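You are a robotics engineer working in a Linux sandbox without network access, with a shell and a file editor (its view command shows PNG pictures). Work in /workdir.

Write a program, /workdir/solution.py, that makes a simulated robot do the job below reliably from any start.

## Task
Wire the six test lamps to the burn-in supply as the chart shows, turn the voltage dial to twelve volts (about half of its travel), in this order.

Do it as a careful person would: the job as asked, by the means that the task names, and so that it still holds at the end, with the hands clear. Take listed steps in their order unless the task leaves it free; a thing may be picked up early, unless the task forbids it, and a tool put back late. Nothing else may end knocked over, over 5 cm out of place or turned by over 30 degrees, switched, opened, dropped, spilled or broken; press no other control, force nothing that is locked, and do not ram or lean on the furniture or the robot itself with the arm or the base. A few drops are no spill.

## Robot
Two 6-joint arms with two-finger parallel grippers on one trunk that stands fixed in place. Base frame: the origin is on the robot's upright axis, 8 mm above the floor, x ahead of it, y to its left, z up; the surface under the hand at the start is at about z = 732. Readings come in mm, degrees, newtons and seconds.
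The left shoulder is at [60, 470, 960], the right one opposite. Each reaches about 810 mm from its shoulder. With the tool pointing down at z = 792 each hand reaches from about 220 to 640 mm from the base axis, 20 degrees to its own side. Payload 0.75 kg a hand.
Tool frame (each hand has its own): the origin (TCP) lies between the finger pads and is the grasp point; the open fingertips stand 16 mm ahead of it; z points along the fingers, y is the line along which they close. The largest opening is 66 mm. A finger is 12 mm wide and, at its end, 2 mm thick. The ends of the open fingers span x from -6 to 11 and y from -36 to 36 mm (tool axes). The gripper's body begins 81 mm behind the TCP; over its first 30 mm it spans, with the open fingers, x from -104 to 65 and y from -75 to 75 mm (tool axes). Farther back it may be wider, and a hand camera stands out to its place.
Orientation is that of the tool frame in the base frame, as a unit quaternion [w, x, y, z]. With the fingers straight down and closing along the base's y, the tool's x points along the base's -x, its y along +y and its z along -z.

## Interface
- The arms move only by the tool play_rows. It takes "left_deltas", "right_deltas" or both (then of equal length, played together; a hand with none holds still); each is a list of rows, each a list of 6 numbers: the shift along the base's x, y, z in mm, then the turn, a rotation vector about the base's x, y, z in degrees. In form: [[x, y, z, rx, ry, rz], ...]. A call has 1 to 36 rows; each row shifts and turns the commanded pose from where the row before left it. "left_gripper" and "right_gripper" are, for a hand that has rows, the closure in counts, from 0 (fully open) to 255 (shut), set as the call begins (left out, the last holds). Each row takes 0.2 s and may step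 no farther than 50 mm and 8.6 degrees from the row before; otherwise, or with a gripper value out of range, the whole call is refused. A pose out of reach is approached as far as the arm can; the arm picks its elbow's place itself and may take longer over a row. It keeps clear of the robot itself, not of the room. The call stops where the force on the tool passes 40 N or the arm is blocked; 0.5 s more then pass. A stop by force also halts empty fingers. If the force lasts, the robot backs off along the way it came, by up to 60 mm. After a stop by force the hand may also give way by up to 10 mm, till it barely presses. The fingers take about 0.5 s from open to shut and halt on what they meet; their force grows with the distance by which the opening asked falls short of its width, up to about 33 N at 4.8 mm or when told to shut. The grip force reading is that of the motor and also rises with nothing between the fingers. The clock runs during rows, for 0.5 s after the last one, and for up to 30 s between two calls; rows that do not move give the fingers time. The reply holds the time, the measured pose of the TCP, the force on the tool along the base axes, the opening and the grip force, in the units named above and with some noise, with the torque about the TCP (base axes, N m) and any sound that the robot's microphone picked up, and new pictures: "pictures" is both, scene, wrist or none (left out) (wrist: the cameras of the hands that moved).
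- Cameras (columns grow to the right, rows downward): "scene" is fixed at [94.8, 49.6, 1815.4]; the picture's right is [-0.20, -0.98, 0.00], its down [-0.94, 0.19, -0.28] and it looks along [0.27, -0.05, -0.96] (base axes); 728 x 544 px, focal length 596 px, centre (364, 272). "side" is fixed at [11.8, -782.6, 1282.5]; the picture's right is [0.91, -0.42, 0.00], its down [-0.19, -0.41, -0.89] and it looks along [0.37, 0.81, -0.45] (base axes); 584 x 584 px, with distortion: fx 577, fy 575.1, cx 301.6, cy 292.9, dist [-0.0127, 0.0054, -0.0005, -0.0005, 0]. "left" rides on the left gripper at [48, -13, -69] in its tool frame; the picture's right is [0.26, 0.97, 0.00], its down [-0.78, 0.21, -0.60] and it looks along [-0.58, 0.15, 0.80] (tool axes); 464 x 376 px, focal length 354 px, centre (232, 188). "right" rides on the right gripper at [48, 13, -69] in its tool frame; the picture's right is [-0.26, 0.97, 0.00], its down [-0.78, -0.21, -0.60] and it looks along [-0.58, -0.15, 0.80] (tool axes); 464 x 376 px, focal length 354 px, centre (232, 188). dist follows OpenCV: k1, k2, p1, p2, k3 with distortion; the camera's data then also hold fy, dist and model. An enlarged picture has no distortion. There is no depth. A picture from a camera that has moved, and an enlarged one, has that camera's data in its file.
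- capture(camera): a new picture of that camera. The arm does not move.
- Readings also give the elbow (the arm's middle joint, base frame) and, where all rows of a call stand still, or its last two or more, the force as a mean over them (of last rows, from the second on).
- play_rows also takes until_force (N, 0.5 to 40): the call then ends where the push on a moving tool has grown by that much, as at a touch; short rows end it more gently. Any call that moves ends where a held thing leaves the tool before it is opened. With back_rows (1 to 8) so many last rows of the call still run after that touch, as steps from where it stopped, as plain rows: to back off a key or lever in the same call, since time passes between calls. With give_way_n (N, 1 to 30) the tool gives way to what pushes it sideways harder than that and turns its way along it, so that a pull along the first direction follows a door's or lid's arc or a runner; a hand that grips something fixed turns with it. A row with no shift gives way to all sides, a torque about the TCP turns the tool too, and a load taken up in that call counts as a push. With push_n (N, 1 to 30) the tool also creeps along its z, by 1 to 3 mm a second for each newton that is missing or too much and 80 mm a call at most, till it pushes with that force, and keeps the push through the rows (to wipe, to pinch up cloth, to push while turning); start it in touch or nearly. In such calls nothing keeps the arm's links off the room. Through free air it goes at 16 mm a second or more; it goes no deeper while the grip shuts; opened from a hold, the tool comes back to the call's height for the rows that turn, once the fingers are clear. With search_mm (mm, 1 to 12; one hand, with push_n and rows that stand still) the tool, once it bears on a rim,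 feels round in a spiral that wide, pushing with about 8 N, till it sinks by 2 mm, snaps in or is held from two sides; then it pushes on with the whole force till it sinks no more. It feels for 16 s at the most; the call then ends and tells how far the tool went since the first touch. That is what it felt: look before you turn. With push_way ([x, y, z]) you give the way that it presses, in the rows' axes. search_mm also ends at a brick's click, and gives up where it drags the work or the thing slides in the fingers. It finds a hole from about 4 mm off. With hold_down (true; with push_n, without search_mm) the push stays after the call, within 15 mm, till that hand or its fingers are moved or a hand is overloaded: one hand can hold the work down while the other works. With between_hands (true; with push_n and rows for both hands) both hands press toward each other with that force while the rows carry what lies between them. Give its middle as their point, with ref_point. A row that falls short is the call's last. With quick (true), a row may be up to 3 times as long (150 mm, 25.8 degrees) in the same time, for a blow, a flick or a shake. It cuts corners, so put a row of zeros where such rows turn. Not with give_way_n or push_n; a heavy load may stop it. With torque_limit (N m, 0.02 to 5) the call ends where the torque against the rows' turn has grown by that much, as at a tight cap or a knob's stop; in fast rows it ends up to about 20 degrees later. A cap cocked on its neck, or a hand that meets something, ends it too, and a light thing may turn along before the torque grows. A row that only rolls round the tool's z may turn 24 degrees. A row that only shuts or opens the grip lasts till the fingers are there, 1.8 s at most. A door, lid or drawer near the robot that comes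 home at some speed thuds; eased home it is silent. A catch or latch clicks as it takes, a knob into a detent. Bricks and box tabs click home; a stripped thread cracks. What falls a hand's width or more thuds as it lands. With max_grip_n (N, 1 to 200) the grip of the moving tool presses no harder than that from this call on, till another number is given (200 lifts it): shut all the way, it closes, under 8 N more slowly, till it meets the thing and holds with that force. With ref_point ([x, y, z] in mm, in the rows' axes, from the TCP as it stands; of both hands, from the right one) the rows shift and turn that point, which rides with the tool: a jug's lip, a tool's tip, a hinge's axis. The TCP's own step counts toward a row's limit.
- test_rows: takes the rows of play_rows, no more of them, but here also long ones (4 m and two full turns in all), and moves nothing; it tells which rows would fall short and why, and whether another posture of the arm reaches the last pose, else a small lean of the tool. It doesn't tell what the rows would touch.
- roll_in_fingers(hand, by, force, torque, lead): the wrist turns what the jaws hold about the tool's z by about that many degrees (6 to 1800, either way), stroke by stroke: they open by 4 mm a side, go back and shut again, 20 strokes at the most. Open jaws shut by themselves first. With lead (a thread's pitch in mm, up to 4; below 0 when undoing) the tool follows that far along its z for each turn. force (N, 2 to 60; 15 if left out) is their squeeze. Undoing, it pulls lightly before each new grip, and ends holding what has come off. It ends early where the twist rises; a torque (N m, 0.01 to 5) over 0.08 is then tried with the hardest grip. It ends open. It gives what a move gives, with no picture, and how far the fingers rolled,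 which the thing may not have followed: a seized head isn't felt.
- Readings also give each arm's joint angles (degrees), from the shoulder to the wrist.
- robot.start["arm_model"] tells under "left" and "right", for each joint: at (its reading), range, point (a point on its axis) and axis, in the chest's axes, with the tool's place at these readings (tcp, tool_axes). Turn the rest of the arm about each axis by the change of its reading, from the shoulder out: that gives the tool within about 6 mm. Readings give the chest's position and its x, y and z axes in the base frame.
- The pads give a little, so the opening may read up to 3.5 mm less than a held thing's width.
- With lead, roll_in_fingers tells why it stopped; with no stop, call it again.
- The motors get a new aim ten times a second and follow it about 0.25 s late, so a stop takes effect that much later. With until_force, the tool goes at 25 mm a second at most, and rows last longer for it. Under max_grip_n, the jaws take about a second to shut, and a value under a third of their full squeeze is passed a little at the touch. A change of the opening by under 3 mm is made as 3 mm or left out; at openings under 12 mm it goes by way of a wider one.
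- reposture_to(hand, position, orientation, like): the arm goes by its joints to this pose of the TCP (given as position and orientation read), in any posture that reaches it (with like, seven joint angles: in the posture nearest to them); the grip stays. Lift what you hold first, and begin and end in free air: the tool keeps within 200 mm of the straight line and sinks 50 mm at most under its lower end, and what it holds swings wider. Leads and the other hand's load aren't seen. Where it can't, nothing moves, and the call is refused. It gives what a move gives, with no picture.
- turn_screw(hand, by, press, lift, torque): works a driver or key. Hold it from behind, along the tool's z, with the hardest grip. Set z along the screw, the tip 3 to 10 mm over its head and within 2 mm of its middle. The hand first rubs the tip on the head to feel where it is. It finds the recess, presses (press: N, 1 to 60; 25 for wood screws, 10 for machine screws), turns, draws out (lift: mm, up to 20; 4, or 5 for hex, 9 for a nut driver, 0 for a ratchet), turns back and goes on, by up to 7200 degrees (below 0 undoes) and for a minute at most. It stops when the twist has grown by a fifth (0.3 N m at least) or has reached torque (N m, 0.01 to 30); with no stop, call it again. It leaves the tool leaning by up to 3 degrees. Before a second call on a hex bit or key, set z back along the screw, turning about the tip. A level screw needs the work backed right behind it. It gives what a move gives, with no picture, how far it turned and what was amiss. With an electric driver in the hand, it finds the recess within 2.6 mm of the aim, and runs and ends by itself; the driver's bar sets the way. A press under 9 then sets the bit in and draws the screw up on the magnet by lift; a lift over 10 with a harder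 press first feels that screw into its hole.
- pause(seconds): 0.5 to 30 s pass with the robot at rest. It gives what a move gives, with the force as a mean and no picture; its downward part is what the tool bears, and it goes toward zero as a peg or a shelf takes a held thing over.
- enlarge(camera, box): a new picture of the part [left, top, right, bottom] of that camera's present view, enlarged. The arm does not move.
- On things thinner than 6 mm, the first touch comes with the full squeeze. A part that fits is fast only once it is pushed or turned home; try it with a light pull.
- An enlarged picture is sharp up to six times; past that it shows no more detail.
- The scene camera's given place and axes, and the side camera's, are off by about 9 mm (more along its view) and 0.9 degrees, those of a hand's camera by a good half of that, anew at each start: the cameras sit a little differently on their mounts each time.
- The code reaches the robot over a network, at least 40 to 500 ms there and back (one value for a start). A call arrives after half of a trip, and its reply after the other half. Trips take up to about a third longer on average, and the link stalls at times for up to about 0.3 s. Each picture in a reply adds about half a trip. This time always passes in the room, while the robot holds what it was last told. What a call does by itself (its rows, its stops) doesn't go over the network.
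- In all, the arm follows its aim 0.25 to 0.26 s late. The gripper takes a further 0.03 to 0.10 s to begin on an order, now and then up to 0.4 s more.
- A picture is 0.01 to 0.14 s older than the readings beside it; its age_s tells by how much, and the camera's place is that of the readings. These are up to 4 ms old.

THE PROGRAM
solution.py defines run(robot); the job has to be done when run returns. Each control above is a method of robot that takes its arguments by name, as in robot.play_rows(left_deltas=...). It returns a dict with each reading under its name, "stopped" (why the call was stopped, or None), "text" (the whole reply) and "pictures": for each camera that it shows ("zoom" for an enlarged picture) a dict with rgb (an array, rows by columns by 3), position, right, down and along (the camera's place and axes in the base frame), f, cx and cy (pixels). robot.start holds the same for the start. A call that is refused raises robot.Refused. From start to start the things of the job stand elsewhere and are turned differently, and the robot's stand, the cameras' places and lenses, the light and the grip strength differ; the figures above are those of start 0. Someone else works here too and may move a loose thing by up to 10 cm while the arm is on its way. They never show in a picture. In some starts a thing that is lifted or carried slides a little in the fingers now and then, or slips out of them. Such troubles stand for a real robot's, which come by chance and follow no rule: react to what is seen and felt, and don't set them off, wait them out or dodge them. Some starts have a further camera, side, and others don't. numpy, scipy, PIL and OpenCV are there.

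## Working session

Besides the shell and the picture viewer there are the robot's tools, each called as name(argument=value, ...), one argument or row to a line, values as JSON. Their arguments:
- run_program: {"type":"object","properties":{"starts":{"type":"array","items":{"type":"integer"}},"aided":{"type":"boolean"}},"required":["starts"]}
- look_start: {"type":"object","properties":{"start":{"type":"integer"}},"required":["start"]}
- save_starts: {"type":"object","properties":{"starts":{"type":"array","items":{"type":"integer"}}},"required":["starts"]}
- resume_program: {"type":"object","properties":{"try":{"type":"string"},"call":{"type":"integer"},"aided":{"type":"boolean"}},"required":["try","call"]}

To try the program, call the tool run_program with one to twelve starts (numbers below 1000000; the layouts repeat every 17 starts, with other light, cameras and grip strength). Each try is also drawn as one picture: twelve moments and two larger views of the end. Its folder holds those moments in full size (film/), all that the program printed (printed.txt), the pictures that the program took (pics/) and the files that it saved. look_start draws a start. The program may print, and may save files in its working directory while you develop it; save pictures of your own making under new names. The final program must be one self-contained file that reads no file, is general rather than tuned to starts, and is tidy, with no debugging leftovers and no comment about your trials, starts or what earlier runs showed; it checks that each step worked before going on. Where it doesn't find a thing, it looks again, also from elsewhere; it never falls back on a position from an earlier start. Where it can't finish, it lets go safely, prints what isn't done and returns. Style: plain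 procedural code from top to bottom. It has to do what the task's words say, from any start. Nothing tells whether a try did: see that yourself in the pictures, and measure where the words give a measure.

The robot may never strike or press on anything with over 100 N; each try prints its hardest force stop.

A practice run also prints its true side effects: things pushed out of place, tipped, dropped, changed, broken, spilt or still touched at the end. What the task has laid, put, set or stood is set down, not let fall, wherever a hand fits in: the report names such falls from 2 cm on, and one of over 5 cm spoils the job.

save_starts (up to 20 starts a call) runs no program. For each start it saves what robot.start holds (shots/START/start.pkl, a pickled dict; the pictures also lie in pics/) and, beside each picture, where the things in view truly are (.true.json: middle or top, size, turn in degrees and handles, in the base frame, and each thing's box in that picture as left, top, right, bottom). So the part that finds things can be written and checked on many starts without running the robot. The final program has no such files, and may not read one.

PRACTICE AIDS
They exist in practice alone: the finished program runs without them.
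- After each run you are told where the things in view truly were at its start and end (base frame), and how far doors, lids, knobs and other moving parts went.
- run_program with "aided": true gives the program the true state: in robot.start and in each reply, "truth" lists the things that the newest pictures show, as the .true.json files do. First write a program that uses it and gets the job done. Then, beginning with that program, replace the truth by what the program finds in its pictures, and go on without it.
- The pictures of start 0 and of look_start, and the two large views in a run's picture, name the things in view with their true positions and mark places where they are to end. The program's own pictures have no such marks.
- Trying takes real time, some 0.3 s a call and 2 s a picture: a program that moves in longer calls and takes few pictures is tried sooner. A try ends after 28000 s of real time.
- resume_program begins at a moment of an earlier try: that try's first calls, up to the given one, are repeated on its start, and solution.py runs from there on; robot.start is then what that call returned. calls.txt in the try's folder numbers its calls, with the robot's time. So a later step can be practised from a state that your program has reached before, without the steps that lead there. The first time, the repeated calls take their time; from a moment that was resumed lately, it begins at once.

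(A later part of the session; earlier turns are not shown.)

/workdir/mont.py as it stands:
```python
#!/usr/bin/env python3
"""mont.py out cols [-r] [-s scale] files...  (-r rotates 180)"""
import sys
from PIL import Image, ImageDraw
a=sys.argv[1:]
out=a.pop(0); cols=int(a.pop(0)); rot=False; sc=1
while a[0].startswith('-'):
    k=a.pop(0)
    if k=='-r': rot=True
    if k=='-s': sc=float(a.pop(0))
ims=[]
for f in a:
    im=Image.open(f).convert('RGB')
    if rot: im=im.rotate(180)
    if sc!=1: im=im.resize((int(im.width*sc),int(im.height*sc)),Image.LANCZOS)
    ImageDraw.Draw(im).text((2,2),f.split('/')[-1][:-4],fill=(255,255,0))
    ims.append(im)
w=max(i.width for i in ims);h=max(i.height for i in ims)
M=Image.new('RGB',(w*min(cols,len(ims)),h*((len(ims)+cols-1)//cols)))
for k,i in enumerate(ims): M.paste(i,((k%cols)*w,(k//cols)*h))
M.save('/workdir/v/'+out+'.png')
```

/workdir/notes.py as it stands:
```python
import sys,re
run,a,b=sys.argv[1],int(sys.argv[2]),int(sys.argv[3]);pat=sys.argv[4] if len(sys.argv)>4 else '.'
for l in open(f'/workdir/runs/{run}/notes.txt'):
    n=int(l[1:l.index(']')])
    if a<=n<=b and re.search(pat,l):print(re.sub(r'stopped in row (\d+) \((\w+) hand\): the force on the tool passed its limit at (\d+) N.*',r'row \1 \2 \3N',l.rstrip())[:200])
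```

run_program(
  starts=[51,52,53,54,55,56,57,63,64,65,66,67],
)

```text
start 51: the program ran to its end; ended at 3879 s after 1793 calls; force stops 19, the hardest at 65 N; side effects: bi black lead b on the floor; picture: runs/018_start51/film.png
truly, at the start (base frame, mm): red lead middle [380.0, 93.0, 751.0]; red plug middle [390.0, 344.0, 755.0], turned -97.0 degrees; red plug middle [370.0, -158.0, 755.0], turned -35.0 degrees; yellow lead middle [326.0, -150.0, 752.0]; yellow plug middle [281.0, 96.0, 755.0], turned -5.0 degrees; yellow plug middle [369.0, -397.0, 755.0], turned -101.0 degrees; blue lead middle [432.0, -40.0, 751.0]; blue plug middle [436.0, 212.0, 755.0], turned -75.0 degrees; blue plug middle [426.0, -292.0, 755.0], turned -77.0 degrees; white lead middle [310.0, -115.0, 754.0]; white plug middle [319.0, 133.0, 755.0], turned -84.0 degrees; white plug middle [281.0, -363.0, 755.0], turned 175.0 degrees; green lead middle [335.0, -19.0, 751.0]; green plug middle [284.0, 228.0, 755.0], turned -10.0 degrees; green plug middle [380.0, -266.0, 755.0], turned -48.0 degrees; black lead middle [337.0, -43.0, 752.0]
truly, at the end (base frame, mm): red lead middle [378.0, 170.0, 771.0]; red plug middle [466.0, 362.0, 793.0], turned -49.0 degrees; red plug middle [461.0, 34.0, 793.0], turned 90.0 degrees; yellow lead middle [391.0, 66.0, 792.0]; yellow plug middle [465.0, 266.0, 793.0], turned -61.0 degrees; yellow plug middle [460.0, -49.0, 794.0], turned -86.0 degrees; blue lead middle [380.0, 51.0, 801.0]; blue plug middle [463.0, 171.0, 793.0], turned 59.0 degrees; blue plug middle [462.0, 76.0, 794.0], turned 60.0 degrees; white lead middle [274.0, -85.0, 716.0]; white plug middle [460.0, -8.0, 793.0], turned 86.0 degrees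; white plug middle [211.0, -105.0, 517.0], turned 154.0 degrees; green lead middle [230.0, -231.0, 513.0]; green plug middle [232.0, -227.0, 261.0], turned 49.0 degrees; green plug middle [224.0, -234.0, 763.0], turned -129.0 degrees; black lead middle [130.0, -211.0, 26.0]
13CA24B 30 thud, thudpop, poppop
Not done: wiring the lamps, setting the dial to twelve volts
Sockets without their plug: D E F 5 6

start 52: the program ran to its end; ended at 1587 s after 830 calls; force stops 2, the hardest at 62 N; side effects: none; picture: runs/018_start52/film.png
truly, at the start (base frame, mm): red lead middle [411.0, 175.0, 740.0]; red plug middle [389.0, 425.0, 743.0], turned -81.0 degrees; red plug middle [435.0, -76.0, 744.0], turned -88.0 degrees; yellow lead middle [259.0, 11.0, 739.0]; yellow plug middle [258.0, 263.0, 743.0], turned -63.0 degrees; yellow plug middle [260.0, -241.0, 743.0], turned -56.0 degrees; blue lead middle [426.0, 22.0, 740.0]; blue plug middle [423.0, 272.0, 743.0], turned -83.0 degrees; blue plug middle [418.0, -229.0, 743.0], turned -80.0 degrees; white lead middle [302.0, -93.0, 739.0]; white plug middle [292.0, 158.0, 743.0], turned -82.0 degrees; white plug middle [311.0, -345.0, 743.0], turned -49.0 degrees; green lead middle [403.0, 112.0, 742.0]; green plug middle [447.0, 342.0, 743.0], turned -31.0 degrees; green plug middle [390.0, -111.0, 743.0], turned -77.0 degrees; black lead middle [347.0, -34.0, 739.0]
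truly, at the end (base frame, mm): red lead middle [358.0, 275.0, 757.0]; red plug middle [465.0, 433.0, 782.0], turned -167.0 degrees; red plug middle [454.0, 107.0, 782.0], turned 166.0 degrees; yellow lead middle [350.0, 183.0, 758.0]; yellow plug middle [461.0, 338.0, 782.0], turned -97.0 degrees; yellow plug middle [450.0, 23.0, 782.0], turned 50.0 degrees; blue lead middle [357.0, 255.0, 757.0]; blue plug middle [458.0, 244.0, 782.0], turned -55.0 degrees; blue plug middle [455.0, 149.0, 782.0], turned 151.0 degrees; white lead middle [369.0, -71.0, 764.0]; white plug middle [452.0, 64.0, 781.0], turned 23.0 degrees; white plug middle [444.0, -156.0, 782.0], turned -34.0 degrees; green lead middle [319.0, -156.0, 756.0]; green plug middle [448.0, -61.0, 781.0], turned 23.0 degrees; green plug middle [441.0, -251.0, 782.0], turned -78.0 degrees; black lead middle [350.0, -180.0, 753.0]
356421CBADEF 3 click
The six lamps are wired as the chart shows, and the dial stands at twelve volts.

start 53: the program ran to its end; ended at 2159 s after 946 calls; force stops 3, the hardest at 40 N; side effects: none; picture: runs/018_start53/film.png
truly, at the start (base frame, mm): red lead middle [349.0, 79.0, 749.0]; red plug middle [365.0, 324.0, 752.0], turned 167.0 degrees; red plug middle [316.0, -167.0, 752.0], turned 71.0 degrees; yellow lead middle [236.0, 13.0, 748.0]; yellow plug middle [237.0, 265.0, 752.0], turned -63.0 degrees; yellow plug middle [235.0, -239.0, 752.0], turned -57.0 degrees; blue lead middle [412.0, -45.0, 748.0]; blue plug middle [426.0, 206.0, 752.0], turned -78.0 degrees; blue plug middle [397.0, -297.0, 752.0], turned -78.0 degrees; white lead middle [346.0, -123.0, 749.0]; white plug middle [310.0, 121.0, 752.0], turned -73.0 degrees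; white plug middle [342.0, -374.0, 752.0], turned 84.0 degrees; green lead middle [359.0, 26.0, 748.0]; green plug middle [321.0, 271.0, 752.0], turned -43.0 degrees; green plug middle [378.0, -223.0, 752.0], turned -85.0 degrees; black lead middle [301.0, -10.0, 748.0]
truly, at the end (base frame, mm): red lead middle [337.0, 203.0, 768.0]; red plug middle [441.0, 359.0, 791.0], turned 90.0 degrees; red plug middle [433.0, 33.0, 790.0], turned -77.0 degrees; yellow lead middle [332.0, 103.0, 766.0]; yellow plug middle [439.0, 264.0, 791.0], turned -97.0 degrees; yellow plug middle [433.0, -52.0, 791.0], turned 89.0 degrees; blue lead middle [333.0, 177.0, 769.0]; blue plug middle [437.0, 169.0, 791.0], turned -76.0 degrees; blue plug middle [435.0, 74.0, 790.0], turned 132.0 degrees; white lead middle [358.0, -72.0, 776.0]; white plug middle [433.0, -10.0, 790.0], turned 72.0 degrees; white plug middle [429.0, -231.0, 791.0], turned 89.0 degrees; green lead middle [310.0, -253.0, 765.0]; green plug middle [431.0, -136.0, 790.0], turned 26.0 degrees; green plug middle [426.0, -326.0, 791.0], turned 91.0 degrees; black lead middle [326.0, -259.0, 764.0]
136542CEFDBA 7 click
The six lamps are wired as the chart shows, and the dial stands at twelve volts.

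start 54: the program ran to its end; ended at 1225 s after 695 calls; force stops 0; side effects: none; picture: runs/018_start54/film.png
truly, at the start (base frame, mm): red lead middle [403.0, 102.0, 736.0]; red plug middle [465.0, 337.0, 739.0], turned -178.0 degrees; red plug middle [358.0, -131.0, 741.0], turned 11.0 degrees; yellow lead middle [256.0, -38.0, 735.0]; yellow plug middle [281.0, 213.0, 739.0], turned -69.0 degrees; yellow plug middle [230.0, -288.0, 739.0], turned -62.0 degrees; blue lead middle [437.0, -6.0, 735.0]; blue plug middle [466.0, 244.0, 739.0], turned -114.0 degrees; blue plug middle [408.0, -256.0, 739.0], turned -84.0 degrees; white lead middle [346.0, -184.0, 736.0]; white plug middle [317.0, 66.0, 739.0], turned -86.0 degrees; white plug middle [373.0, -434.0, 739.0], turned -20.0 degrees; green lead middle [385.0, 3.0, 736.0]; green plug middle [407.0, 253.0, 739.0], turned -28.0 degrees; green plug middle [360.0, -247.0, 739.0], turned -90.0 degrees; black lead middle [329.0, -16.0, 735.0]
truly, at the end (base frame, mm): red lead middle [377.0, 224.0, 752.0]; red plug middle [497.0, 377.0, 778.0], turned 83.0 degrees; red plug middle [459.0, 52.0, 778.0], turned -176.0 degrees; yellow lead middle [361.0, 135.0, 758.0]; yellow plug middle [486.0, 282.0, 778.0], turned -133.0 degrees; yellow plug middle [448.0, -31.0, 778.0], turned 85.0 degrees; blue lead middle [353.0, 186.0, 752.0]; blue plug middle [474.0, 188.0, 778.0], turned -8.0 degrees; blue plug middle [464.0, 94.0, 777.0], turned -164.0 degrees; white lead middle [320.0, -88.0, 753.0]; white plug middle [454.0, 10.0, 778.0], turned 82.0 degrees; white plug middle [429.0, -209.0, 778.0], turned -73.0 degrees; green lead middle [304.0, -203.0, 752.0]; green plug middle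 [440.0, -115.0, 777.0], turned 6.0 degrees; green plug middle [418.0, -304.0, 778.0], turned 85.0 degrees; black lead middle [324.0, -226.0, 752.0]
162534CBDEAF 0 click
The six lamps are wired as the chart shows, and the dial stands at twelve volts.

start 55: the program ran to its end; ended at 1296 s after 733 calls; force stops 3, the hardest at 48 N; side effects: none; picture: runs/018_start55/film.png
truly, at the start (base frame, mm): red lead middle [306.0, 64.0, 741.0]; red plug middle [275.0, 313.0, 744.0], turned -79.0 degrees; red plug middle [336.0, -185.0, 744.0], turned -58.0 degrees; yellow lead middle [256.0, -132.0, 741.0]; yellow plug middle [234.0, 119.0, 744.0], turned -58.0 degrees; yellow plug middle [278.0, -383.0, 744.0], turned -52.0 degrees; blue lead middle [390.0, -29.0, 741.0]; blue plug middle [412.0, 222.0, 744.0], turned -91.0 degrees; blue plug middle [368.0, -280.0, 744.0], turned -95.0 degrees; white lead middle [351.0, -101.0, 741.0]; white plug middle [273.0, 131.0, 744.0], turned -80.0 degrees; white plug middle [401.0, -344.0, 744.0], turned 9.0 degrees; green lead middle [368.0, 119.0, 741.0]; green plug middle [350.0, 370.0, 744.0], turned -77.0 degrees; green plug middle [387.0, -132.0, 745.0], turned -85.0 degrees; black lead middle [276.0, -2.0, 741.0]
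truly, at the end (base frame, mm): red lead middle [332.0, 245.0, 758.0]; red plug middle [431.0, 411.0, 783.0], turned 96.0 degrees; red plug middle [437.0, 85.0, 783.0], turned 57.0 degrees; yellow lead middle [331.0, 157.0, 756.0]; yellow plug middle [433.0, 316.0, 783.0], turned 95.0 degrees; yellow plug middle [437.0, 1.0, 783.0], turned 95.0 degrees; blue lead middle [306.0, 166.0, 759.0]; blue plug middle [434.0, 221.0, 783.0], turned -21.0 degrees; blue plug middle [437.0, 126.0, 783.0], turned -118.0 degrees; white lead middle [334.0, -106.0, 757.0]; white plug middle [438.0, 42.0, 782.0], turned 81.0 degrees; white plug middle [441.0, -179.0, 783.0], turned -35.0 degrees; green lead middle [319.0, -155.0, 759.0]; green plug middle [439.0, -84.0, 783.0], turned 49.0 degrees; green plug middle [442.0, -273.0, 783.0], turned -157.0 degrees; black lead middle [339.0, -212.0, 761.0]
651423CBAEDF 0 click
The six lamps are wired as the chart shows, and the dial stands at twelve volts.

start 56: the program ran to its end; ended at 1616 s after 742 calls; force stops 2, the hardest at 40 N; side effects: none; picture: runs/018_start56/film.png
truly, at the start (base frame, mm): red lead middle [372.0, 83.0, 750.0]; red plug middle [380.0, 335.0, 753.0], turned -47.0 degrees; red plug middle [359.0, -168.0, 753.0], turned -102.0 degrees; yellow lead middle [266.0, -37.0, 749.0]; yellow plug middle [303.0, 212.0, 753.0], turned -72.0 degrees; yellow plug middle [229.0, -286.0, 753.0], turned -65.0 degrees; blue lead middle [443.0, -31.0, 749.0]; blue plug middle [470.0, 216.0, 753.0], turned -68.0 degrees; blue plug middle [411.0, -275.0, 753.0], turned -128.0 degrees; white lead middle [311.0, -87.0, 749.0]; white plug middle [334.0, 164.0, 753.0], turned -89.0 degrees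; white plug middle [288.0, -338.0, 753.0], turned -56.0 degrees; green lead middle [433.0, 20.0, 750.0]; green plug middle [456.0, 269.0, 753.0], turned -113.0 degrees; green plug middle [448.0, -228.0, 753.0], turned -57.0 degrees; black lead middle [357.0, -13.0, 750.0]
truly, at the end (base frame, mm): red lead middle [388.0, 214.0, 764.0]; red plug middle [506.0, 368.0, 791.0], turned -39.0 degrees; red plug middle [471.0, 43.0, 791.0], turned 156.0 degrees; yellow lead middle [388.0, 98.0, 768.0]; yellow plug middle [494.0, 273.0, 791.0], turned -33.0 degrees; yellow plug middle [462.0, -41.0, 791.0], turned 88.0 degrees; blue lead middle [354.0, 149.0, 768.0]; blue plug middle [485.0, 179.0, 792.0], turned -158.0 degrees; blue plug middle [475.0, 84.0, 791.0], turned 167.0 degrees; white lead middle [340.0, -132.0, 767.0]; white plug middle [466.0, 0.0, 791.0], turned 82.0 degrees; white plug middle [443.0, -219.0, 791.0], turned -149.0 degrees; green lead middle [319.0, -220.0, 769.0]; green plug middle [452.0, -125.0, 791.0], turned 85.0 degrees; green plug middle [433.0, -313.0, 791.0], turned 84.0 degrees; black lead middle [380.0, -200.0, 770.0]
614352CDBAEF 1 click
The six lamps are wired as the chart shows, and the dial stands at twelve volts.

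start 57: the program ran to its end; ended at 1057 s after 607 calls; force stops 1, the hardest at 40 N; side effects: none; picture: runs/018_start57/film.png
truly, at the start (base frame, mm): red lead middle [407.0, 206.0, 752.0]; red plug middle [437.0, 456.0, 756.0], turned -113.0 degrees; red plug middle [376.0, -44.0, 756.0], turned -58.0 degrees; yellow lead middle [282.0, -25.0, 752.0]; yellow plug middle [298.0, 226.0, 756.0], turned -67.0 degrees; yellow plug middle [266.0, -276.0, 756.0], turned -60.0 degrees; blue lead middle [454.0, 69.0, 752.0]; blue plug middle [469.0, 320.0, 756.0], turned -77.0 degrees; blue plug middle [438.0, -182.0, 756.0], turned -79.0 degrees; white lead middle [306.0, 39.0, 752.0]; white plug middle [331.0, 289.0, 756.0], turned -93.0 degrees; white plug middle [279.0, -212.0, 756.0], turned -58.0 degrees; green lead middle [415.0, 111.0, 752.0]; green plug middle [437.0, 362.0, 756.0], turned -128.0 degrees; green plug middle [392.0, -139.0, 756.0], turned -49.0 degrees; black lead middle [343.0, -12.0, 752.0]
truly, at the end (base frame, mm): red lead middle [390.0, 308.0, 769.0]; red plug middle [504.0, 464.0, 794.0], turned -139.0 degrees; red plug middle [477.0, 139.0, 794.0], turned -116.0 degrees; yellow lead middle [377.0, 219.0, 775.0]; yellow plug middle [496.0, 370.0, 794.0], turned -64.0 degrees; yellow plug middle [470.0, 55.0, 794.0], turned -164.0 degrees; blue lead middle [365.0, 265.0, 769.0]; blue plug middle [489.0, 275.0, 794.0], turned 64.0 degrees; blue plug middle [480.0, 181.0, 795.0], turned 23.0 degrees; white lead middle [341.0, -6.0, 770.0]; white plug middle [473.0, 97.0, 794.0], turned -28.0 degrees; white plug middle [453.0, -123.0, 794.0], turned 28.0 degrees; green lead middle [329.0, -119.0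, 769.0]; green plug middle [462.0, -29.0, 794.0], turned 80.0 degrees; green plug middle [445.0, -218.0, 794.0], turned -161.0 degrees; black lead middle [351.0, -142.0, 769.0]
126534CBADEF 0 click
The six lamps are wired as the chart shows, and the dial stands at twelve volts.

start 63: the program ran to its end; ended at 1180 s after 678 calls; force stops 0; side effects: none; picture: runs/018_start63/film.png
truly, at the start (base frame, mm): red lead middle [424.0, 152.0, 734.0]; red plug middle [364.0, 396.0, 737.0], turned -174.0 degrees; red plug middle [494.0, -87.0, 739.0], turned 20.0 degrees; yellow lead middle [311.0, -5.0, 733.0]; yellow plug middle [301.0, 247.0, 737.0], turned -61.0 degrees; yellow plug middle [321.0, -256.0, 737.0], turned -54.0 degrees; blue lead middle [472.0, -59.0, 733.0]; blue plug middle [446.0, 188.0, 737.0], turned 119.0 degrees; blue plug middle [472.0, -308.0, 737.0], turned 165.0 degrees; white lead middle [398.0, -79.0, 734.0]; white plug middle [393.0, 160.0, 737.0], turned -130.0 degrees; white plug middle [380.0, -323.0, 737.0], turned -114.0 degrees; green lead middle [476.0, 11.0, 735.0]; green plug middle [475.0, 262.0, 737.0], turned 39.0 degrees; green plug middle [481.0, -240.0, 737.0], turned -89.0 degrees; black lead middle [380.0, 40.0, 733.0]
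truly, at the end (base frame, mm): red lead middle [386.0, 246.0, 749.0]; red plug middle [476.0, 417.0, 775.0], turned -104.0 degrees; red plug middle [498.0, 91.0, 776.0], turned 88.0 degrees; yellow lead middle [388.0, 155.0, 750.0]; yellow plug middle [483.0, 322.0, 776.0], turned 176.0 degrees; yellow plug middle [503.0, 7.0, 775.0], turned 95.0 degrees; blue lead middle [364.0, 164.0, 751.0]; blue plug middle [489.0, 227.0, 775.0], turned 73.0 degrees; blue plug middle [496.0, 132.0, 775.0], turned 132.0 degrees; white lead middle [395.0, -90.0, 749.0]; white plug middle [501.0, 48.0, 775.0], turned 93.0 degrees; white plug middle [516.0, -172.0, 775.0], turned -134.0 degrees; green lead middle [408.0, -212.0, 750.0]; green plug middle [510.0, -77.0, 775.0], turned 85.0 degrees; green plug middle [522.0, -267.0, 775.0], turned -125.0 degrees; black lead middle [414.0, -205.0, 752.0]
612453CDEFBA 1 click
The six lamps are wired as the chart shows, and the dial stands at twelve volts.

start 64: the program ran to its end; ended at 1467 s after 771 calls; force stops 0; side effects: none; picture: runs/018_start64/film.png
truly, at the start (base frame, mm): red lead middle [449.0, 172.0, 734.0]; red plug middle [426.0, 422.0, 738.0], turned -177.0 degrees; red plug middle [460.0, -79.0, 738.0], turned -84.0 degrees; yellow lead middle [354.0, 31.0, 734.0]; yellow plug middle [347.0, 283.0, 738.0], turned -62.0 degrees; yellow plug middle [360.0, -220.0, 738.0], turned -55.0 degrees; blue lead middle [534.0, 49.0, 734.0]; blue plug middle [518.0, 300.0, 738.0], turned 87.0 degrees; blue plug middle [552.0, -202.0, 738.0], turned 111.0 degrees; white lead middle [423.0, -120.0, 734.0]; white plug middle [403.0, 131.0, 738.0], turned -80.0 degrees; white plug middle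 [443.0, -371.0, 738.0], turned -46.0 degrees; green lead middle [494.0, -31.0, 734.0]; green plug middle [493.0, 221.0, 738.0], turned -80.0 degrees; green plug middle [496.0, -282.0, 738.0], turned 77.0 degrees; black lead middle [458.0, 48.0, 735.0]
truly, at the end (base frame, mm): red lead middle [432.0, 271.0, 750.0]; red plug middle [522.0, 442.0, 776.0], turned 92.0 degrees; red plug middle [544.0, 116.0, 776.0], turned 92.0 degrees; yellow lead middle [434.0, 179.0, 752.0]; yellow plug middle [528.0, 347.0, 776.0], turned -2.0 degrees; yellow plug middle [549.0, 32.0, 776.0], turned 94.0 degrees; blue lead middle [409.0, 191.0, 751.0]; blue plug middle [534.0, 252.0, 776.0], turned 18.0 degrees; blue plug middle [541.0, 158.0, 776.0], turned 137.0 degrees; white lead middle [432.0, -49.0, 750.0]; white plug middle [546.0, 73.0, 776.0], turned 94.0 degrees; white plug middle [560.0, -147.0, 776.0], turned -82.0 degrees; green lead middle [455.0, -192.0, 751.0]; green plug middle [554.0, -52.0, 776.0], turned 91.0 degrees; green plug middle [566.0, -242.0, 776.0], turned 99.0 degrees; black lead middle [463.0, -185.0, 751.0]
123654CBDAEF 1 click
The six lamps are wired as the chart shows, and the dial stands at twelve volts.

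start 65: the program ran to its end; ended at 1347 s after 721 calls; force stops 0; side effects: none; picture: runs/018_start65/film.png
truly, at the start (base frame, mm): red lead middle [359.0, 158.0, 733.0]; red plug middle [341.0, 409.0, 737.0], turned -101.0 degrees; red plug middle [377.0, -93.0, 737.0], turned -44.0 degrees; yellow lead middle [318.0, -23.0, 735.0]; yellow plug middle [275.0, 223.0, 737.0], turned 19.0 degrees; yellow plug middle [346.0, -272.0, 737.0], turned -128.0 degrees; blue lead middle [416.0, 42.0, 733.0]; blue plug middle [428.0, 288.0, 737.0], turned -114.0 degrees; blue plug middle [402.0, -206.0, 737.0], turned -64.0 degrees; white lead middle [299.0, 9.0, 733.0]; white plug middle [304.0, 253.0, 737.0], turned -118.0 degrees; white plug middle [291.0, -239.0, 737.0], turned -49.0 degrees; green lead middle [416.0, 110.0, 734.0]; green plug middle [380.0, 359.0, 737.0], turned -170.0 degrees; green plug middle [462.0, -137.0, 737.0], turned 46.0 degrees; black lead middle [330.0, 92.0, 733.0]
truly, at the end (base frame, mm): red lead middle [343.0, 329.0, 750.0]; red plug middle [434.0, 503.0, 776.0], turned -85.0 degrees; red plug middle [455.0, 177.0, 776.0], turned 108.0 degrees; yellow lead middle [344.0, 242.0, 756.0]; yellow plug middle [440.0, 408.0, 776.0], turned 95.0 degrees; yellow plug middle [460.0, 93.0, 776.0], turned 126.0 degrees; blue lead middle [328.0, 291.0, 751.0]; blue plug middle [446.0, 314.0, 775.0], turned -36.0 degrees; blue plug middle [451.0, 219.0, 775.0], turned 158.0 degrees; white lead middle [342.0, 14.0, 751.0]; white plug middle [456.0, 135.0, 775.0], turned -18.0 degrees; white plug middle [471.0, -85.0, 776.0], turned -64.0 degrees; green lead middle [348.0, -101.0, 750.0]; green plug middle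 [465.0, 9.0, 775.0], turned 87.0 degrees; green plug middle [478.0, -180.0, 776.0], turned -117.0 degrees; black lead middle [372.0, -121.0, 750.0]
162534CBDEFA 0 click
The six lamps are wired as the chart shows, and the dial stands at twelve volts.

start 66: the program ran to its end; ended at 2134 s after 964 calls; force stops 7, the hardest at 63 N; side effects: none; picture: runs/018_start66/film.png
truly, at the start (base frame, mm): red lead middle [343.0, 60.0, 735.0]; red plug middle [343.0, 312.0, 738.0], turned -81.0 degrees; red plug middle [338.0, -191.0, 738.0], turned -68.0 degrees; yellow lead middle [258.0, -86.0, 734.0]; yellow plug middle [276.0, 165.0, 738.0], turned -67.0 degrees; yellow plug middle [240.0, -337.0, 738.0], turned -61.0 degrees; blue lead middle [427.0, -18.0, 734.0]; blue plug middle [444.0, 234.0, 738.0], turned -76.0 degrees; blue plug middle [410.0, -269.0, 738.0], turned -77.0 degrees; white lead middle [294.0, -175.0, 734.0]; white plug middle [308.0, 77.0, 738.0], turned -89.0 degrees; white plug middle [280.0, -426.0, 738.0], turned -56.0 degrees; green lead middle [406.0, 70.0, 734.0]; green plug middle [437.0, 320.0, 738.0], turned -95.0 degrees; green plug middle [375.0, -180.0, 738.0], turned -53.0 degrees; black lead middle [332.0, -97.0, 734.0]
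truly, at the end (base frame, mm): red lead middle [366.0, 187.0, 751.0]; red plug middle [480.0, 343.0, 776.0], turned -48.0 degrees; red plug middle [454.0, 18.0, 776.0], turned 86.0 degrees; yellow lead middle [354.0, 98.0, 750.0]; yellow plug middle [471.0, 249.0, 776.0], turned -17.0 degrees; yellow plug middle [447.0, -66.0, 776.0], turned 85.0 degrees; blue lead middle [332.0, 111.0, 752.0]; blue plug middle [465.0, 154.0, 776.0], turned -10.0 degrees; blue plug middle [457.0, 59.0, 776.0], turned 178.0 degrees; white lead middle [341.0, -169.0, 755.0]; white plug middle [451.0, -25.0, 776.0], turned 85.0 degrees; white plug middle [434.0, -245.0, 776.0], turned -3.0 degrees; green lead middle [322.0, -276.0, 752.0]; green plug middle [441.0, -150.0, 776.0], turned -26.0 degrees; green plug middle [426.0, -339.0, 777.0], turned 80.0 degrees; black lead middle [332.0, -258.0, 751.0]
126453CBADEF 8 click
The six lamps are wired as the chart shows, and the dial stands at twelve volts.

start 67: the program ran to its end; ended at 1636 s after 779 calls; force stops 0; side effects: none; picture: runs/018_start67/film.png
truly, at the start (base frame, mm): red lead middle [417.0, 72.0, 735.0]; red plug middle [404.0, 317.0, 738.0], turned -129.0 degrees; red plug middle [419.0, -174.0, 738.0], turned -95.0 degrees; yellow lead middle [371.0, -91.0, 734.0]; yellow plug middle [316.0, 153.0, 738.0], turned 73.0 degrees; yellow plug middle [411.0, -338.0, 738.0], turned -65.0 degrees; blue lead middle [473.0, 59.0, 734.0]; blue plug middle [464.0, 311.0, 738.0], turned -71.0 degrees; blue plug middle [482.0, -193.0, 738.0], turned -73.0 degrees; white lead middle [335.0, -9.0, 735.0]; white plug middle [330.0, 242.0, 738.0], turned 11.0 degrees; white plug middle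 [346.0, -259.0, 738.0], turned -105.0 degrees; green lead middle [441.0, 69.0, 734.0]; green plug middle [432.0, 320.0, 738.0], turned -68.0 degrees; green plug middle [449.0, -183.0, 738.0], turned -52.0 degrees; black lead middle [417.0, -24.0, 734.0]
truly, at the end (base frame, mm): red lead middle [394.0, 252.0, 751.0]; red plug middle [491.0, 420.0, 777.0], turned -174.0 degrees; red plug middle [500.0, 93.0, 776.0], turned -177.0 degrees; yellow lead middle [393.0, 160.0, 756.0]; yellow plug middle [494.0, 325.0, 777.0], turned -123.0 degrees; yellow plug middle [504.0, 9.0, 776.0], turned 92.0 degrees; blue lead middle [379.0, 215.0, 751.0]; blue plug middle [496.0, 230.0, 777.0], turned -103.0 degrees; blue plug middle [498.0, 135.0, 776.0], turned 160.0 degrees; white lead middle [383.0, -65.0, 752.0]; white plug middle [501.0, 51.0, 776.0], turned 91.0 degrees; white plug middle [509.0, -170.0, 776.0], turned -121.0 degrees; green lead middle [385.0, -181.0, 751.0]; green plug middle [505.0, -75.0, 776.0], turned 84.0 degrees; green plug middle [513.0, -265.0, 776.0], turned -116.0 degrees; black lead middle [408.0, -201.0, 750.0]
165243CDEBAF 0 click
The six lamps are wired as the chart shows, and the dial stands at twelve volts.
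```

```bash
cd /workdir && python sm.py 018
```

```text
== 018_start51
[131] whiDr> (-200,-412,-86) t20 r-7 s71(-0,0,0) b71,95(z5 p1) at(-1,-0,1) w12.0 traced black F 89 [-103.8 79. 6.5 -80.5]
[166] survey  missing 1 13
[166] bluCl>R (-43,240,89) t20 r-21 s82(-1,-1,0) b81,84(z6 p1) at(-0,0,2) w12.0 traced black F 86 [-105. 85. 6.5 -80.5]
[202] survey  missing 1 13
[202] yelBl> (-209,456,88) t20 r0 X FAILED look traced black F 89 [-103.8 79. 6.5 -80.5]
[224] survey  missing 1 13
[224] yel4r* (-213,-49,-89) t10 r-7 s82(1,-1,5) re12r* b76,92(z9 p-0) at(-0,-1,-0) w12.0 traced black F 51 [-101. 187. 6.5 0. ]
[259] survey  missing 1 13
[259] greEr> (-171,-407,-84) t25 r0 s83(0,1,0) b83,95(z5 p-1) at(-1,0,-0) w11.7 traced black F 39 [-97. 233.4 6.5 26.6]
[295] survey  missing 1 13
[295] yelBl> (-205,362,96) t10 r0 s88(-2,-0,0) b90,97(z6 p-1) at(0,0,1) w12.0 traced black F 91 [-145. 51. 6.5 -85.2]
[330] survey  missing 1 13
[330] blaFr>R (-145,51,-85) t10 r28 s33(4,4,0) re23r* b32,21(z4 p-9) FAILED look traced black F 91 [-145. 51. 6.5 -85.2]
[355] survey  missing 1 13
[355] blaFr>R (-145,51,-85) t10 r28 s33(2,-2,6) re4r* b38,36(z14 p-9) at(-0,1,0) w0.0 FAILED pick traced black F 41 [-97. 191. 6.5 -5.2]
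[387] survey  missing 1 13
[387] bla5l* (-150,217,89) t10 r0 s68(-1,1,0) b68,68(z5 p0) at(1,0,-0) w12.0 traced black 5 57 [-125. 17. 6.5 -80.5]
[422] survey  missing 1 13
[422] blaFr> (-171,68,66) t20 r0 s64(-3,-1,0) b65,72(z5 p1) at(0,0,-1) w12.0 traced green 6 78 [-239.4 -409. 6.5 108.4]
[458] survey  missing 1 13
[458] blu1l (-60,68,-88) t20 r14 s80(2,0,0) b80,90(z6 p1) at(1,-1,1) w12.0 |c0 r0 e73 m84(-0,2,p-1) S17 traced green 6 78 [-239.4 -409. 6.5 108.4] traced black 5 112 [-189. -557. 6.5 -56.3]
[511] survey 1 missing 2 13
[511] red2l (-88,47,-97) t20 r7 s85(1,-0,1) b84,92(z7 p2) at(1,0,-1) w12.0 |c3 r-8 e69 m99(1,1,p-2)~~~ S23 traced green 6 78 [-239.4 -409. 6.5 108.4]
[567] survey 12 missing 1 13
[567] yel4l (-124,19,-88) t25 r0 s89(2,0,0) b90,96(z6 p1) at(-1,-0,-0) w11.7 |c9 r-24 e63 m100(0,-1,p-2)~ X X S37 traced green 6 78 [-239.4 -409. 6.5 108.4] traced black 5 112 [-192.2 -557. 6.5 -59.7]
[623] survey 124 missing 2 13
[623] whi3r (-224,-35,74) t25 r21 s70(1,1,0) b71,96(z7 p1) at(0,0,1) w12.0 |c4 r8 e65 m85(1,1,p-0) S22 traced green 6 78 [-238.6 -409. 6.5 116.6] traced black 5 62 [-183.4 -429. 6.5 -108.4]
[676] survey 1243 missing 2 13
[676] gre6r (-239,-409,117) t15 r7 s27(-2,-0,4) FAILED look traced green 6 78 [-238.6 -409. 6.5 116.6] traced black 5 62 [-183.4 -429. 6.5 -108.4]
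[699] survey 1243 missing 2 13
[699] gre6r (-239,-409,117) t15 r7 s26(8,9,0) FAILED look traced green 6 78 [-238.6 -409. 6.5 116.6] traced black 5 63 [-183.4 -429. 6.5 -108.4]
[722] survey 1243 missing 2 13
[722] greEr* (-188,-549,-75) t20 r-7 s86(0,-1,0) b86,92(z4 p-1) at(1,0,1) w12.0 traced green 6 71 [-231. -229.4 6.5 -161.6] traced black 5 57 [-185. -421. 6.5 -116.6]
[758] survey 1243 missing 2 13
[758] gre6r (-231,-229,-162) t15 r0 s28(-3,1,17) FAILED look traced green 6 71 [-231. -229.4 6.5 -161.6] traced black 5 57 [-185. -421. 6.5 -116.6]
[781] survey 1243 missing 2 13
[781] gre6r (-231,-229,-162) t15 r0 s28(-3,2,17) FAILED look traced green 6 71 [-231. -229.4 6.5 -161.6] traced black 5 57 [-185. -421. 6.5 -116.6]
[804] survey 1243 missing 2 13
[804] bla5r (-185,-421,-117) t15 r0 s16(-6,-7,0) FAILED look traced green 6 71 [-231. -229.4 6.5 -161.6] traced black 5 58 [-185. -421. 6.5 -116.6]
[827] survey 1243 missing 2 13
[827] blaFr* (-111,-480,-63) t25 r0 s66(-1,2,-3) b71,73(z4 p-2) at(0,1,0) w12.0
[863] survey 1243 missing 2 13
[863] blaFr> (-210,-190,-21) t10 r-35 s58(-1,-4,7) re41r* b57,62(z8 p-12) at(-3,2,12) w0.0 FAILED pick traced white D 142 [-207. -211. 6.5 -30.3]
[898] survey 1243 missing 3 13
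[898] blaFr>R (-209,-192,-22) t10 r0 s58(0,2,0) b56,74(z8 p-11) at(-4,3,17) w0.0 FAILED pick traced white D 142 [-207. -211. 6.5 -30.3]
[933] survey 1243 missing 3 13
[933] blaFr>CR (-197,-147,-127) t25 r0 at(0,1,1) w2.5 X
[966] survey 1243 missing 3 13 thud, thud
[966] greEr>C (-245,-179,-100) t15 r-21 at(2,0,3) w0.0 FAILED pick
[998] survey 1243 missing 4 13 thud, thud
[998] greEr>C (-245,-181,-95) t10 r-14 at(0,-0,3) w0.0 FAILED pick traced white D 121 [-245. -195. 6.5 -90. ]
[1028] survey 1243 missing 5 13 thud, thud
[1028] bluCl (-86,538,79) t20 r0 s77(-0,-1,0) b77,86(z7 p-2) at(-1,-0,-1) w12.0 |c0 r0 e93 m85(-0,0,p-0) S13 traced white D 121 [-245. -195. 6.5 -90. ]
[1079] survey 1243C missing 5 13 thud, thud
[1079] yelBl (-154,409,87) t25 r0 s88(-2,-0,0) b88,96(z6 p-0) at(-0,1,-0) w12.0 |c2 r10 e106 m99(-0,0,p-3) S11 traced white D 121 [-245. -195. 6.5 -90. ]
[1129] survey 1243CB missing 5 13 thud, thud
[1184] survey 1243CBA missing 4 13 thud, thud
[1184] whiDr (-45,-22,26) t20 r0 s32(7,21,30) re22r b30,37(z46 p-8) re2r b32,40(z47 p-2) at(-0,-1,-0) w2.5 FAILED pick X
[1220] survey 1243CBA missing 4 13 thud, thud
[1220] whiDr (-50,-17,31) t15 r7 s31(16,29,36) re4r b35,39(z41 p4) at(-1,-1,-3) w1.8 FAILED pick X traced white D 125 [-245. -195. 6.5 -90. ]
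[1254] survey 1243CBA missing 5 13 thud, thud
[1254] whiDr*CR (-241,-151,-126) t10 r-7 at(0,0,2) w2.1
[1287] survey 1243CBA missing 4 13 thud, thud
[1287] whiDr (-231,-165,-136) t40 r14 s40(-21,-17,23) re14r b34,40(z22 p4) at(1,-0,-0) w2.5 FAILED pick
[1320] survey 1243CBA missing 4 13 thud, thud
[1320] whiDr (-51,-14,25) t20 r14 s34(-5,-6,0) re14r b37,8(z11 p-3) FAILED look
[1345] survey 1243CBA missing 4 13 thud, thud
[1345] whiDr (-51,-15,25) t15 r14 s35(-3,-7,0) re10r b36,16(z24 p-3) FAILED look traced white D 71 [-162.2 77. 6.5 108.4]
[1370] survey 1243CBA missing 5 13 thud, thud
[1370] whiDr*C (-137,33,135) t15 r0 at(-1,-0,1) w2.1 X X X X X X X X X X
[1406] survey 1243CBA missing 1 13 thud, thudpop, pop
[1406] greEr> (-239,-224,-58) t10 r-35 s21(-22,2,14) FAILED look UNSEATED B [0.] -11.28 UNSEATED 4 [0.] -11.27
[1429] survey 123CA missing 5 13 thud, thudpop, pop
[1464] survey 123CA missing 4 13 thud, thudpop, pop
[1464] yel4l (-104,93,-59) t15 r0 s71(0,0,2) b69,92(z8 p2) at(-1,-0,-1) w12.0 |c16 r-16 e48 X gave up 12.00 UNSEATED 2 [0.] -11.21
[1501] survey 13CA missing 4 13 thud, thudpop, poppop
[1553] survey 13CA2 missing 4 13 thud, thudpop, poppop
[1553] yel4r (-149,53,-20) t15 r0 s95(-0,1,0) b94,97(z7 p-5) at(1,1,2) w12.0 |c4 r8 e70 m99(0,0,p-5)~ X X S36 traced white D 81 [-138.2 61. 6.5 90. ]
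[1610] survey 13CA24 missing 5 13 thud, thudpop, poppop
[1610] yelBl (-94,348,39) t15 r0 s90(-2,0,0) b88,94(z6 p-2) at(-1,1,-1) w12.0 |c0 r0 e104 m98(0,-0,p-1) S13 traced white D 57 [-29. -12.6 6.5 4.8]
[1662] survey 13CA24B missing 5 13 thud, thudpop, poppop
[1662] whiDr (-29,-13,5) t20 r14 s24(1,-1,5) FAILED look
[1685] survey 13CA24B missing 4 13 thud, thudpop, poppop
[1685] whiDr (-159,-72,23) t20 r0 s37(6,13,13) re12r b36,43(z23 p-4) at(1,-1,-1) w1.6 FAILED pick traced white D 57 [-29. -12.6 6.5 4.8]
[1718] survey 13CA24B missing 5 13 thud, thudpop, poppop
[1718] whiDl*C (-85,-5,-121) t15 r21 at(3,-0,4) X w0.0 FAILED pick
[1750] survey 13CA24B missing 4 13 thud, thudpop, poppop
[1750] whiDr*C (-149,-49,-153) t15 r0 at(-0,0,1) w0.0 FAILED pick
[1780] survey 13CA24B missing 4 13 thud, thudpop, poppop
[1780] whiDr (-161,-74,15) t15 r0 s36(7,23,26) re4r b36,42(z27 p-4) at(0,0,0) w2.3 FAILED pick
== 018_start52
[283] bla5r (-117,-38,99) t30 r0 s65(-0,0,-1) re54r b59,63(z5 p8) at(1,2,2) w11.8 |c4 r8 e65 m67(-1,1,p10)~~ X |c2 r8 e70 m81(0,0,p-1) S18
[720] blaFr (-56,-486,-73) t20 r7 s70(-2,-0,0) b70,70(z5 p-7) at(-1,1,1) X w17.4 FAILED pick
[741] blaFr (-58,-486,-73) t25 r7 s68(-3,-3,3) b68,67(z5 p-5) at(-2,0,2) X w21.7 FAILED pick
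[762] blaFr*C (-74,-443,-76) t25 r0 at(-0,0,1) w2.5
== 018_start53
[357] red2l (-110,-108,-121) t20 r28 s68(2,3,0) re54l b69,81(z8 p10) at(-0,-0,-1) w12.5 |c2 r0 e65 m82(-2,-4,p-15)~ X X X |cinf r0 e52 m88(-2,1,p0) no room -0.84 12.05 gave up 11.90
[496] red2l (-132,55,-18) t25 r0 s84(-0,-5,5) re29l b87,94(z8 p-6) at(-1,1,0) w16.5 stray 16.50 FAILED pick
[518] red2l (-136,52,-11) t20 r0 s84(-0,-5,4) re25l b87,94(z7 p-4) at(0,-0,0) w16.5 stray 16.50 FAILED pick
[540] redAl* (-92,402,94) t20 r0 s86(-2,-1,0) b86,91(z7 p-1) at(0,1,-0) w11.9
[563] red2l (-142,55,-28) t15 r0 s86(2,-4,3) re22l b74,92(z8 p-4) at(0,0,-0) w16.8 stray 16.80 FAILED pick
[586] red2l (-146,54,-29) t15 r0 s85(1,-4,4) re25l b90,89(z8 p-4) at(-1,1,-1) w16.8 stray 16.80 FAILED pick
[649] red2l*C (-213,113,-113) t30 r-7 at(2,-0,2) w2.3
== 018_start54
== 018_start55
[72] blaFr> (-150,-413,-89) t20 r0 s63(-1,-6,6) re1r* b62,73(z6 p-3) at(-1,-1,-0) w12.0
[111] blaFr> (-155,-453,-88) t20 r0 s65(-1,-5,5) re1r* b63,74(z5 p-6) at(2,1,0) w12.0
[190] bluCl> (-53,416,84) t20 r-14 s80(-0,-0,0) b80,90(z6 p0) at(-1,-0,1) X w12.0
[455] whi3r (-121,-72,97) t35 r0 s80(0,-0,0) b78,94(z7 p2) at(0,-0,-1) w11.8 |c7 r8 e58 m94(1,-1,p-3)~ X X S40
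== 018_start56
[344] yel4l (-205,24,-94) t20 r0 s84(1,1,2) b83,93(z7 p0) at(-0,0,-1) w11.8 |c9 r-24 e63 m98(1,-1,p-1)~~ X X S37
[420] bla5r (-118,135,114) t20 r-28 s52(-2,-0,0) b54,55(z7 p-3) at(-0,2,1) w16.6 stray 16.60 FAILED pick
== 018_start57
[264] bla5r (-134,-44,85) t25 r0 s69(-2,1,0) b66,72(z6 p3) at(0,-0,0) w11.9 |c8 r16 e64 m98(2,1,p-0)~ X X S40
== 018_start63
[332] whi3r* (-115,-27,75) t20 r0 s69(-0,-1,0) b71,97(z7 p5) at(-0,-0,-0) w11.8
== 018_start64
[220] blaFr> (-45,-468,-79) t15 r14 s66(-1,-5,4) re4r* b66,70(z5 p-1) at(0,0,1) w11.8
[388] bla5r (-103,-42,106) t25 r-14 s54(-3,4,11) re75r* b44,45(z14 p1) at(-1,0,-0) w0.0 FAILED pick
== 018_start65
[169] blaFr> (-145,-265,-90) t20 r0 s66(-0,-7,6) re0r* b65,75(z5 p-1) at(-0,0,0) w11.9
== 018_start66
[197] blaFr> (-145,-475,-98) t25 r0 s68(-0,1,-0) re6r* b73,60(z4 p3) at(1,1,1) X w16.5 stray 17.20 FAILED pick
[220] blaFr> (-149,-475,-99) t25 r0 s67(-0,1,-0) b71,62(z4 p1) at(0,0,1) X w16.8 stray 17.20 FAILED pick
[242] bla5r* (-113,30,85) t20 r0 s52(-0,1,0) b52,55(z6 p2) at(-1,1,1) w11.6
[408] yel4l (-183,56,-96) t20 r0 s87(1,0,1) b86,95(z6 p0) at(0,-1,1) w11.9 |c11 r-24 e60 m99(1,-0,p-1)~~ X X S31
[453] bla5r (-156,-49,111) t25 r0 s56(-0,-1,0) b56,70(z7 p4) X at(3,3,7) w0.0 FAILED pick
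[476] bla5r (-137,-38,103) t15 r0 s50(-1,-1,0) b49,61(z7 p3) X at(3,3,7) w0.0 FAILED pick
[498] bla5r*C (-121,-103,95) t20 r7 at(2,1,3) w3.0
[521] blaFr> (-86,-299,107) t20 r-7 s57(-1,0,1) re37r* b55,63(z5 p9) at(1,-1,1) X w21.4 FAILED pick
[588] whi3r* (-144,-52,96) t15 r0 s63(-0,-2,0) b62,88(z7 p1) at(-1,-0,-0) w11.9
== 018_start67
```

```bash
cd /workdir && cat dm.py | head -40; python notes.py 018_start51 0 470 'PLAN|survey|weak|traced|ranks' ; python dm.py a 2 0.6 018_start51:0-470:plan
```

```text
"""dm.py out cols scale run:lo-hi[:tags] ... : montage of drawn pictures"""
import sys,glob,os,subprocess
fs=[]
for a in sys.argv[4:]:
    p=a.split(':');lo,hi=map(int,p[1].split('-'));tags=p[2].split(',') if len(p)>2 else ['side','pre']
    for f in sorted(glob.glob(f'runs/{p[0]}/drawn/*.png')):
        n,t=os.path.basename(f)[:-4].split('_')
        if lo<=int(n)<=hi and t in tags:fs.append(f)
subprocess.run(['python','mont.py',sys.argv[1],sys.argv[2]]+([] if 'plan' in fs[0] else ['-r'])+['-s',sys.argv[3]]+fs)
[33] survey  missing 0 3
[33] ranks redA*A:8/0 blueC*C:20/0 whiteD*D:21/0
[33] PLAN red A left [-90.9 372.2 6.5 87.2] tilt 20.00 [-3.7 0. -3.6] roll 0 [-45. 550. 6.5 85.1] draw
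[56] survey  missing 0 5
[56] ranks blueC*C:34/0 whiteD*D:21/0
[56] PLAN white D right [-189.1 -338.1 6.5 -93.5] tilt 20.00 [-3.7 0. -3.6] roll 0 [-195. -560. 6.5 -92.9] draw
[79] survey  missing 0 5
[79] ranks yellowB*B:41/0 greenE*E:24/0 blueC*C:34/0
[79] PLAN green E right [ -90.1 -241.3 6.5 -78.7] tilt 20.00 [-3.7 0. -3.6] roll 0 [-155. -570. 6.5 -87.2] draw
[107] weak black 0.72 [-144.4 -282.8 6.5 -87.6]
[108] survey  missing 0 9
[108] ranks yellowB*B:13/0 blueC*C:34/0 blackF*F:91/0
[108] PLAN yellow B left [-196.8 122.9 6.5 96.9] tilt 20.00 [-3.7 0. -3.4] roll 0 [-205. 520. 6.5 96.7] draw rev
[131] survey  missing 0 5
[131] ranks blueC*C:45/0 whiteD*D:13/0
[131] PLAN white D right [-199.8 -411.8 6.5 -86.1] tilt 20.00 [-3.7 0. -3.6] roll -7 [-135. -520. 6.5 -85.4] draw
[166] traced black F 89 [-103.8 79. 6.5 -80.5]
[166] survey  missing 1 13
[166] ranks yellowB*B:54/0 blueC*C:44/0
[166] PLAN blue C left [-42.6 240.2 6.5 89.3] tilt 20.00 [-3.7 0. -3.6] roll -21 [-85. 570. 6.5 92.8] draw rev
[202] traced black F 86 [-105. 85. 6.5 -80.5]
[202] survey  missing 1 13
[202] ranks yellowB*B:53/0
[202] PLAN yellow B left [-209.3 455.5 6.5 88.2] tilt 20.00 [-3.7 0. -3.6] roll 0 [-195. 510. 6.5 88.1] draw
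[224] traced black F 89 [-103.8 79. 6.5 -80.5]
[224] survey  missing 1 13
[224] ranks yellowB*4:71/6
[224] PLAN yellow 4 right [-213.4 -49.2 6.5 -89.1] tilt 10.00 [-4.7 0. -1.9] roll -7 [-105. -120. 6.5 -60. ]
[259] traced black F 51 [-101. 187. 6.5 0. ]
[259] survey  missing 1 13
[259] ranks greenE*E:7/0
[259] PLAN green E right [-170.6 -407.2 6.5 -84.1] tilt 25.00 [-3.5 0. -3.1] roll 0 [-185. -570. 6.5 -88.9] draw
[295] traced black F 39 [-97. 233.4 6.5 26.6]
[295] survey  missing 1 13
[295] ranks yellowB*B:37/6
[295] PLAN yellow B left [-205.2 361.7 6.5 95.8] tilt 10.00 [-4.2 0. -4.4] roll 0 [-155. 520. 6.5 94.4] draw
[330] traced black F 91 [-145. 51. 6.5 -85.2]
[330] survey  missing 1 13
[330] ranks blackF*F:28/200
[330] PLAN black F right [-145. 51. 6.5 -85.2] tilt 10.00 [-4.2 0. -4.4] roll 28 [ -85. -550. 6.5 -85.2] draw rev
[355] traced black F 91 [-145. 51. 6.5 -85.2]
[355] survey  missing 1 13
[355] ranks blackF*F:88/206
[355] PLAN black F right [-145. 51. 6.5 -85.2] tilt 10.00 [-4.2 0. -4.4] roll 28 [ -85. -550. 6.5 -85.2] draw rev
[387] traced black F 41 [-97. 191. 6.5 -5.2]
[387] survey  missing 1 13
[387] ranks blackF*5:70/224
[387] PLAN black 5 left [-149.6 216.7 6.5 89.2] tilt 10.00 [-4.9 0. -0.8] roll 0 [-165. 60. 6.5 30. ]
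[422] traced black 5 57 [-125. 17. 6.5 -80.5]
[422] survey  missing 1 13
[422] ranks blackF*F:16/24
[422] PLAN black F right [-171.2 67.7 6.5 65.6] tilt 20.00 [-3.7 0. -3.6] roll 0 [ -85. -550. 6.5 -86. ] draw
[448] weak black 0.62 [-163.7 -477. 6.5 -20.9]
[451] weak black 0.62 [-163.7 -477. 6.5 -20.9]
[454] weak black 0.62 [-163.7 -477. 6.5 -20.9]
[457] weak black 0.62 [-163.7 -477. 6.5 -20.9]
[458] traced green 6 78 [-239.4 -409. 6.5 108.4]
[458] survey  missing 1 13
[458] ranks black5:70/432 blue1:7/436
[458] PLAN blue 1 left [-59.9 68. 6.5 -88.5] tilt 20.00 [-3.7 0. -3.6] roll 14 None
```

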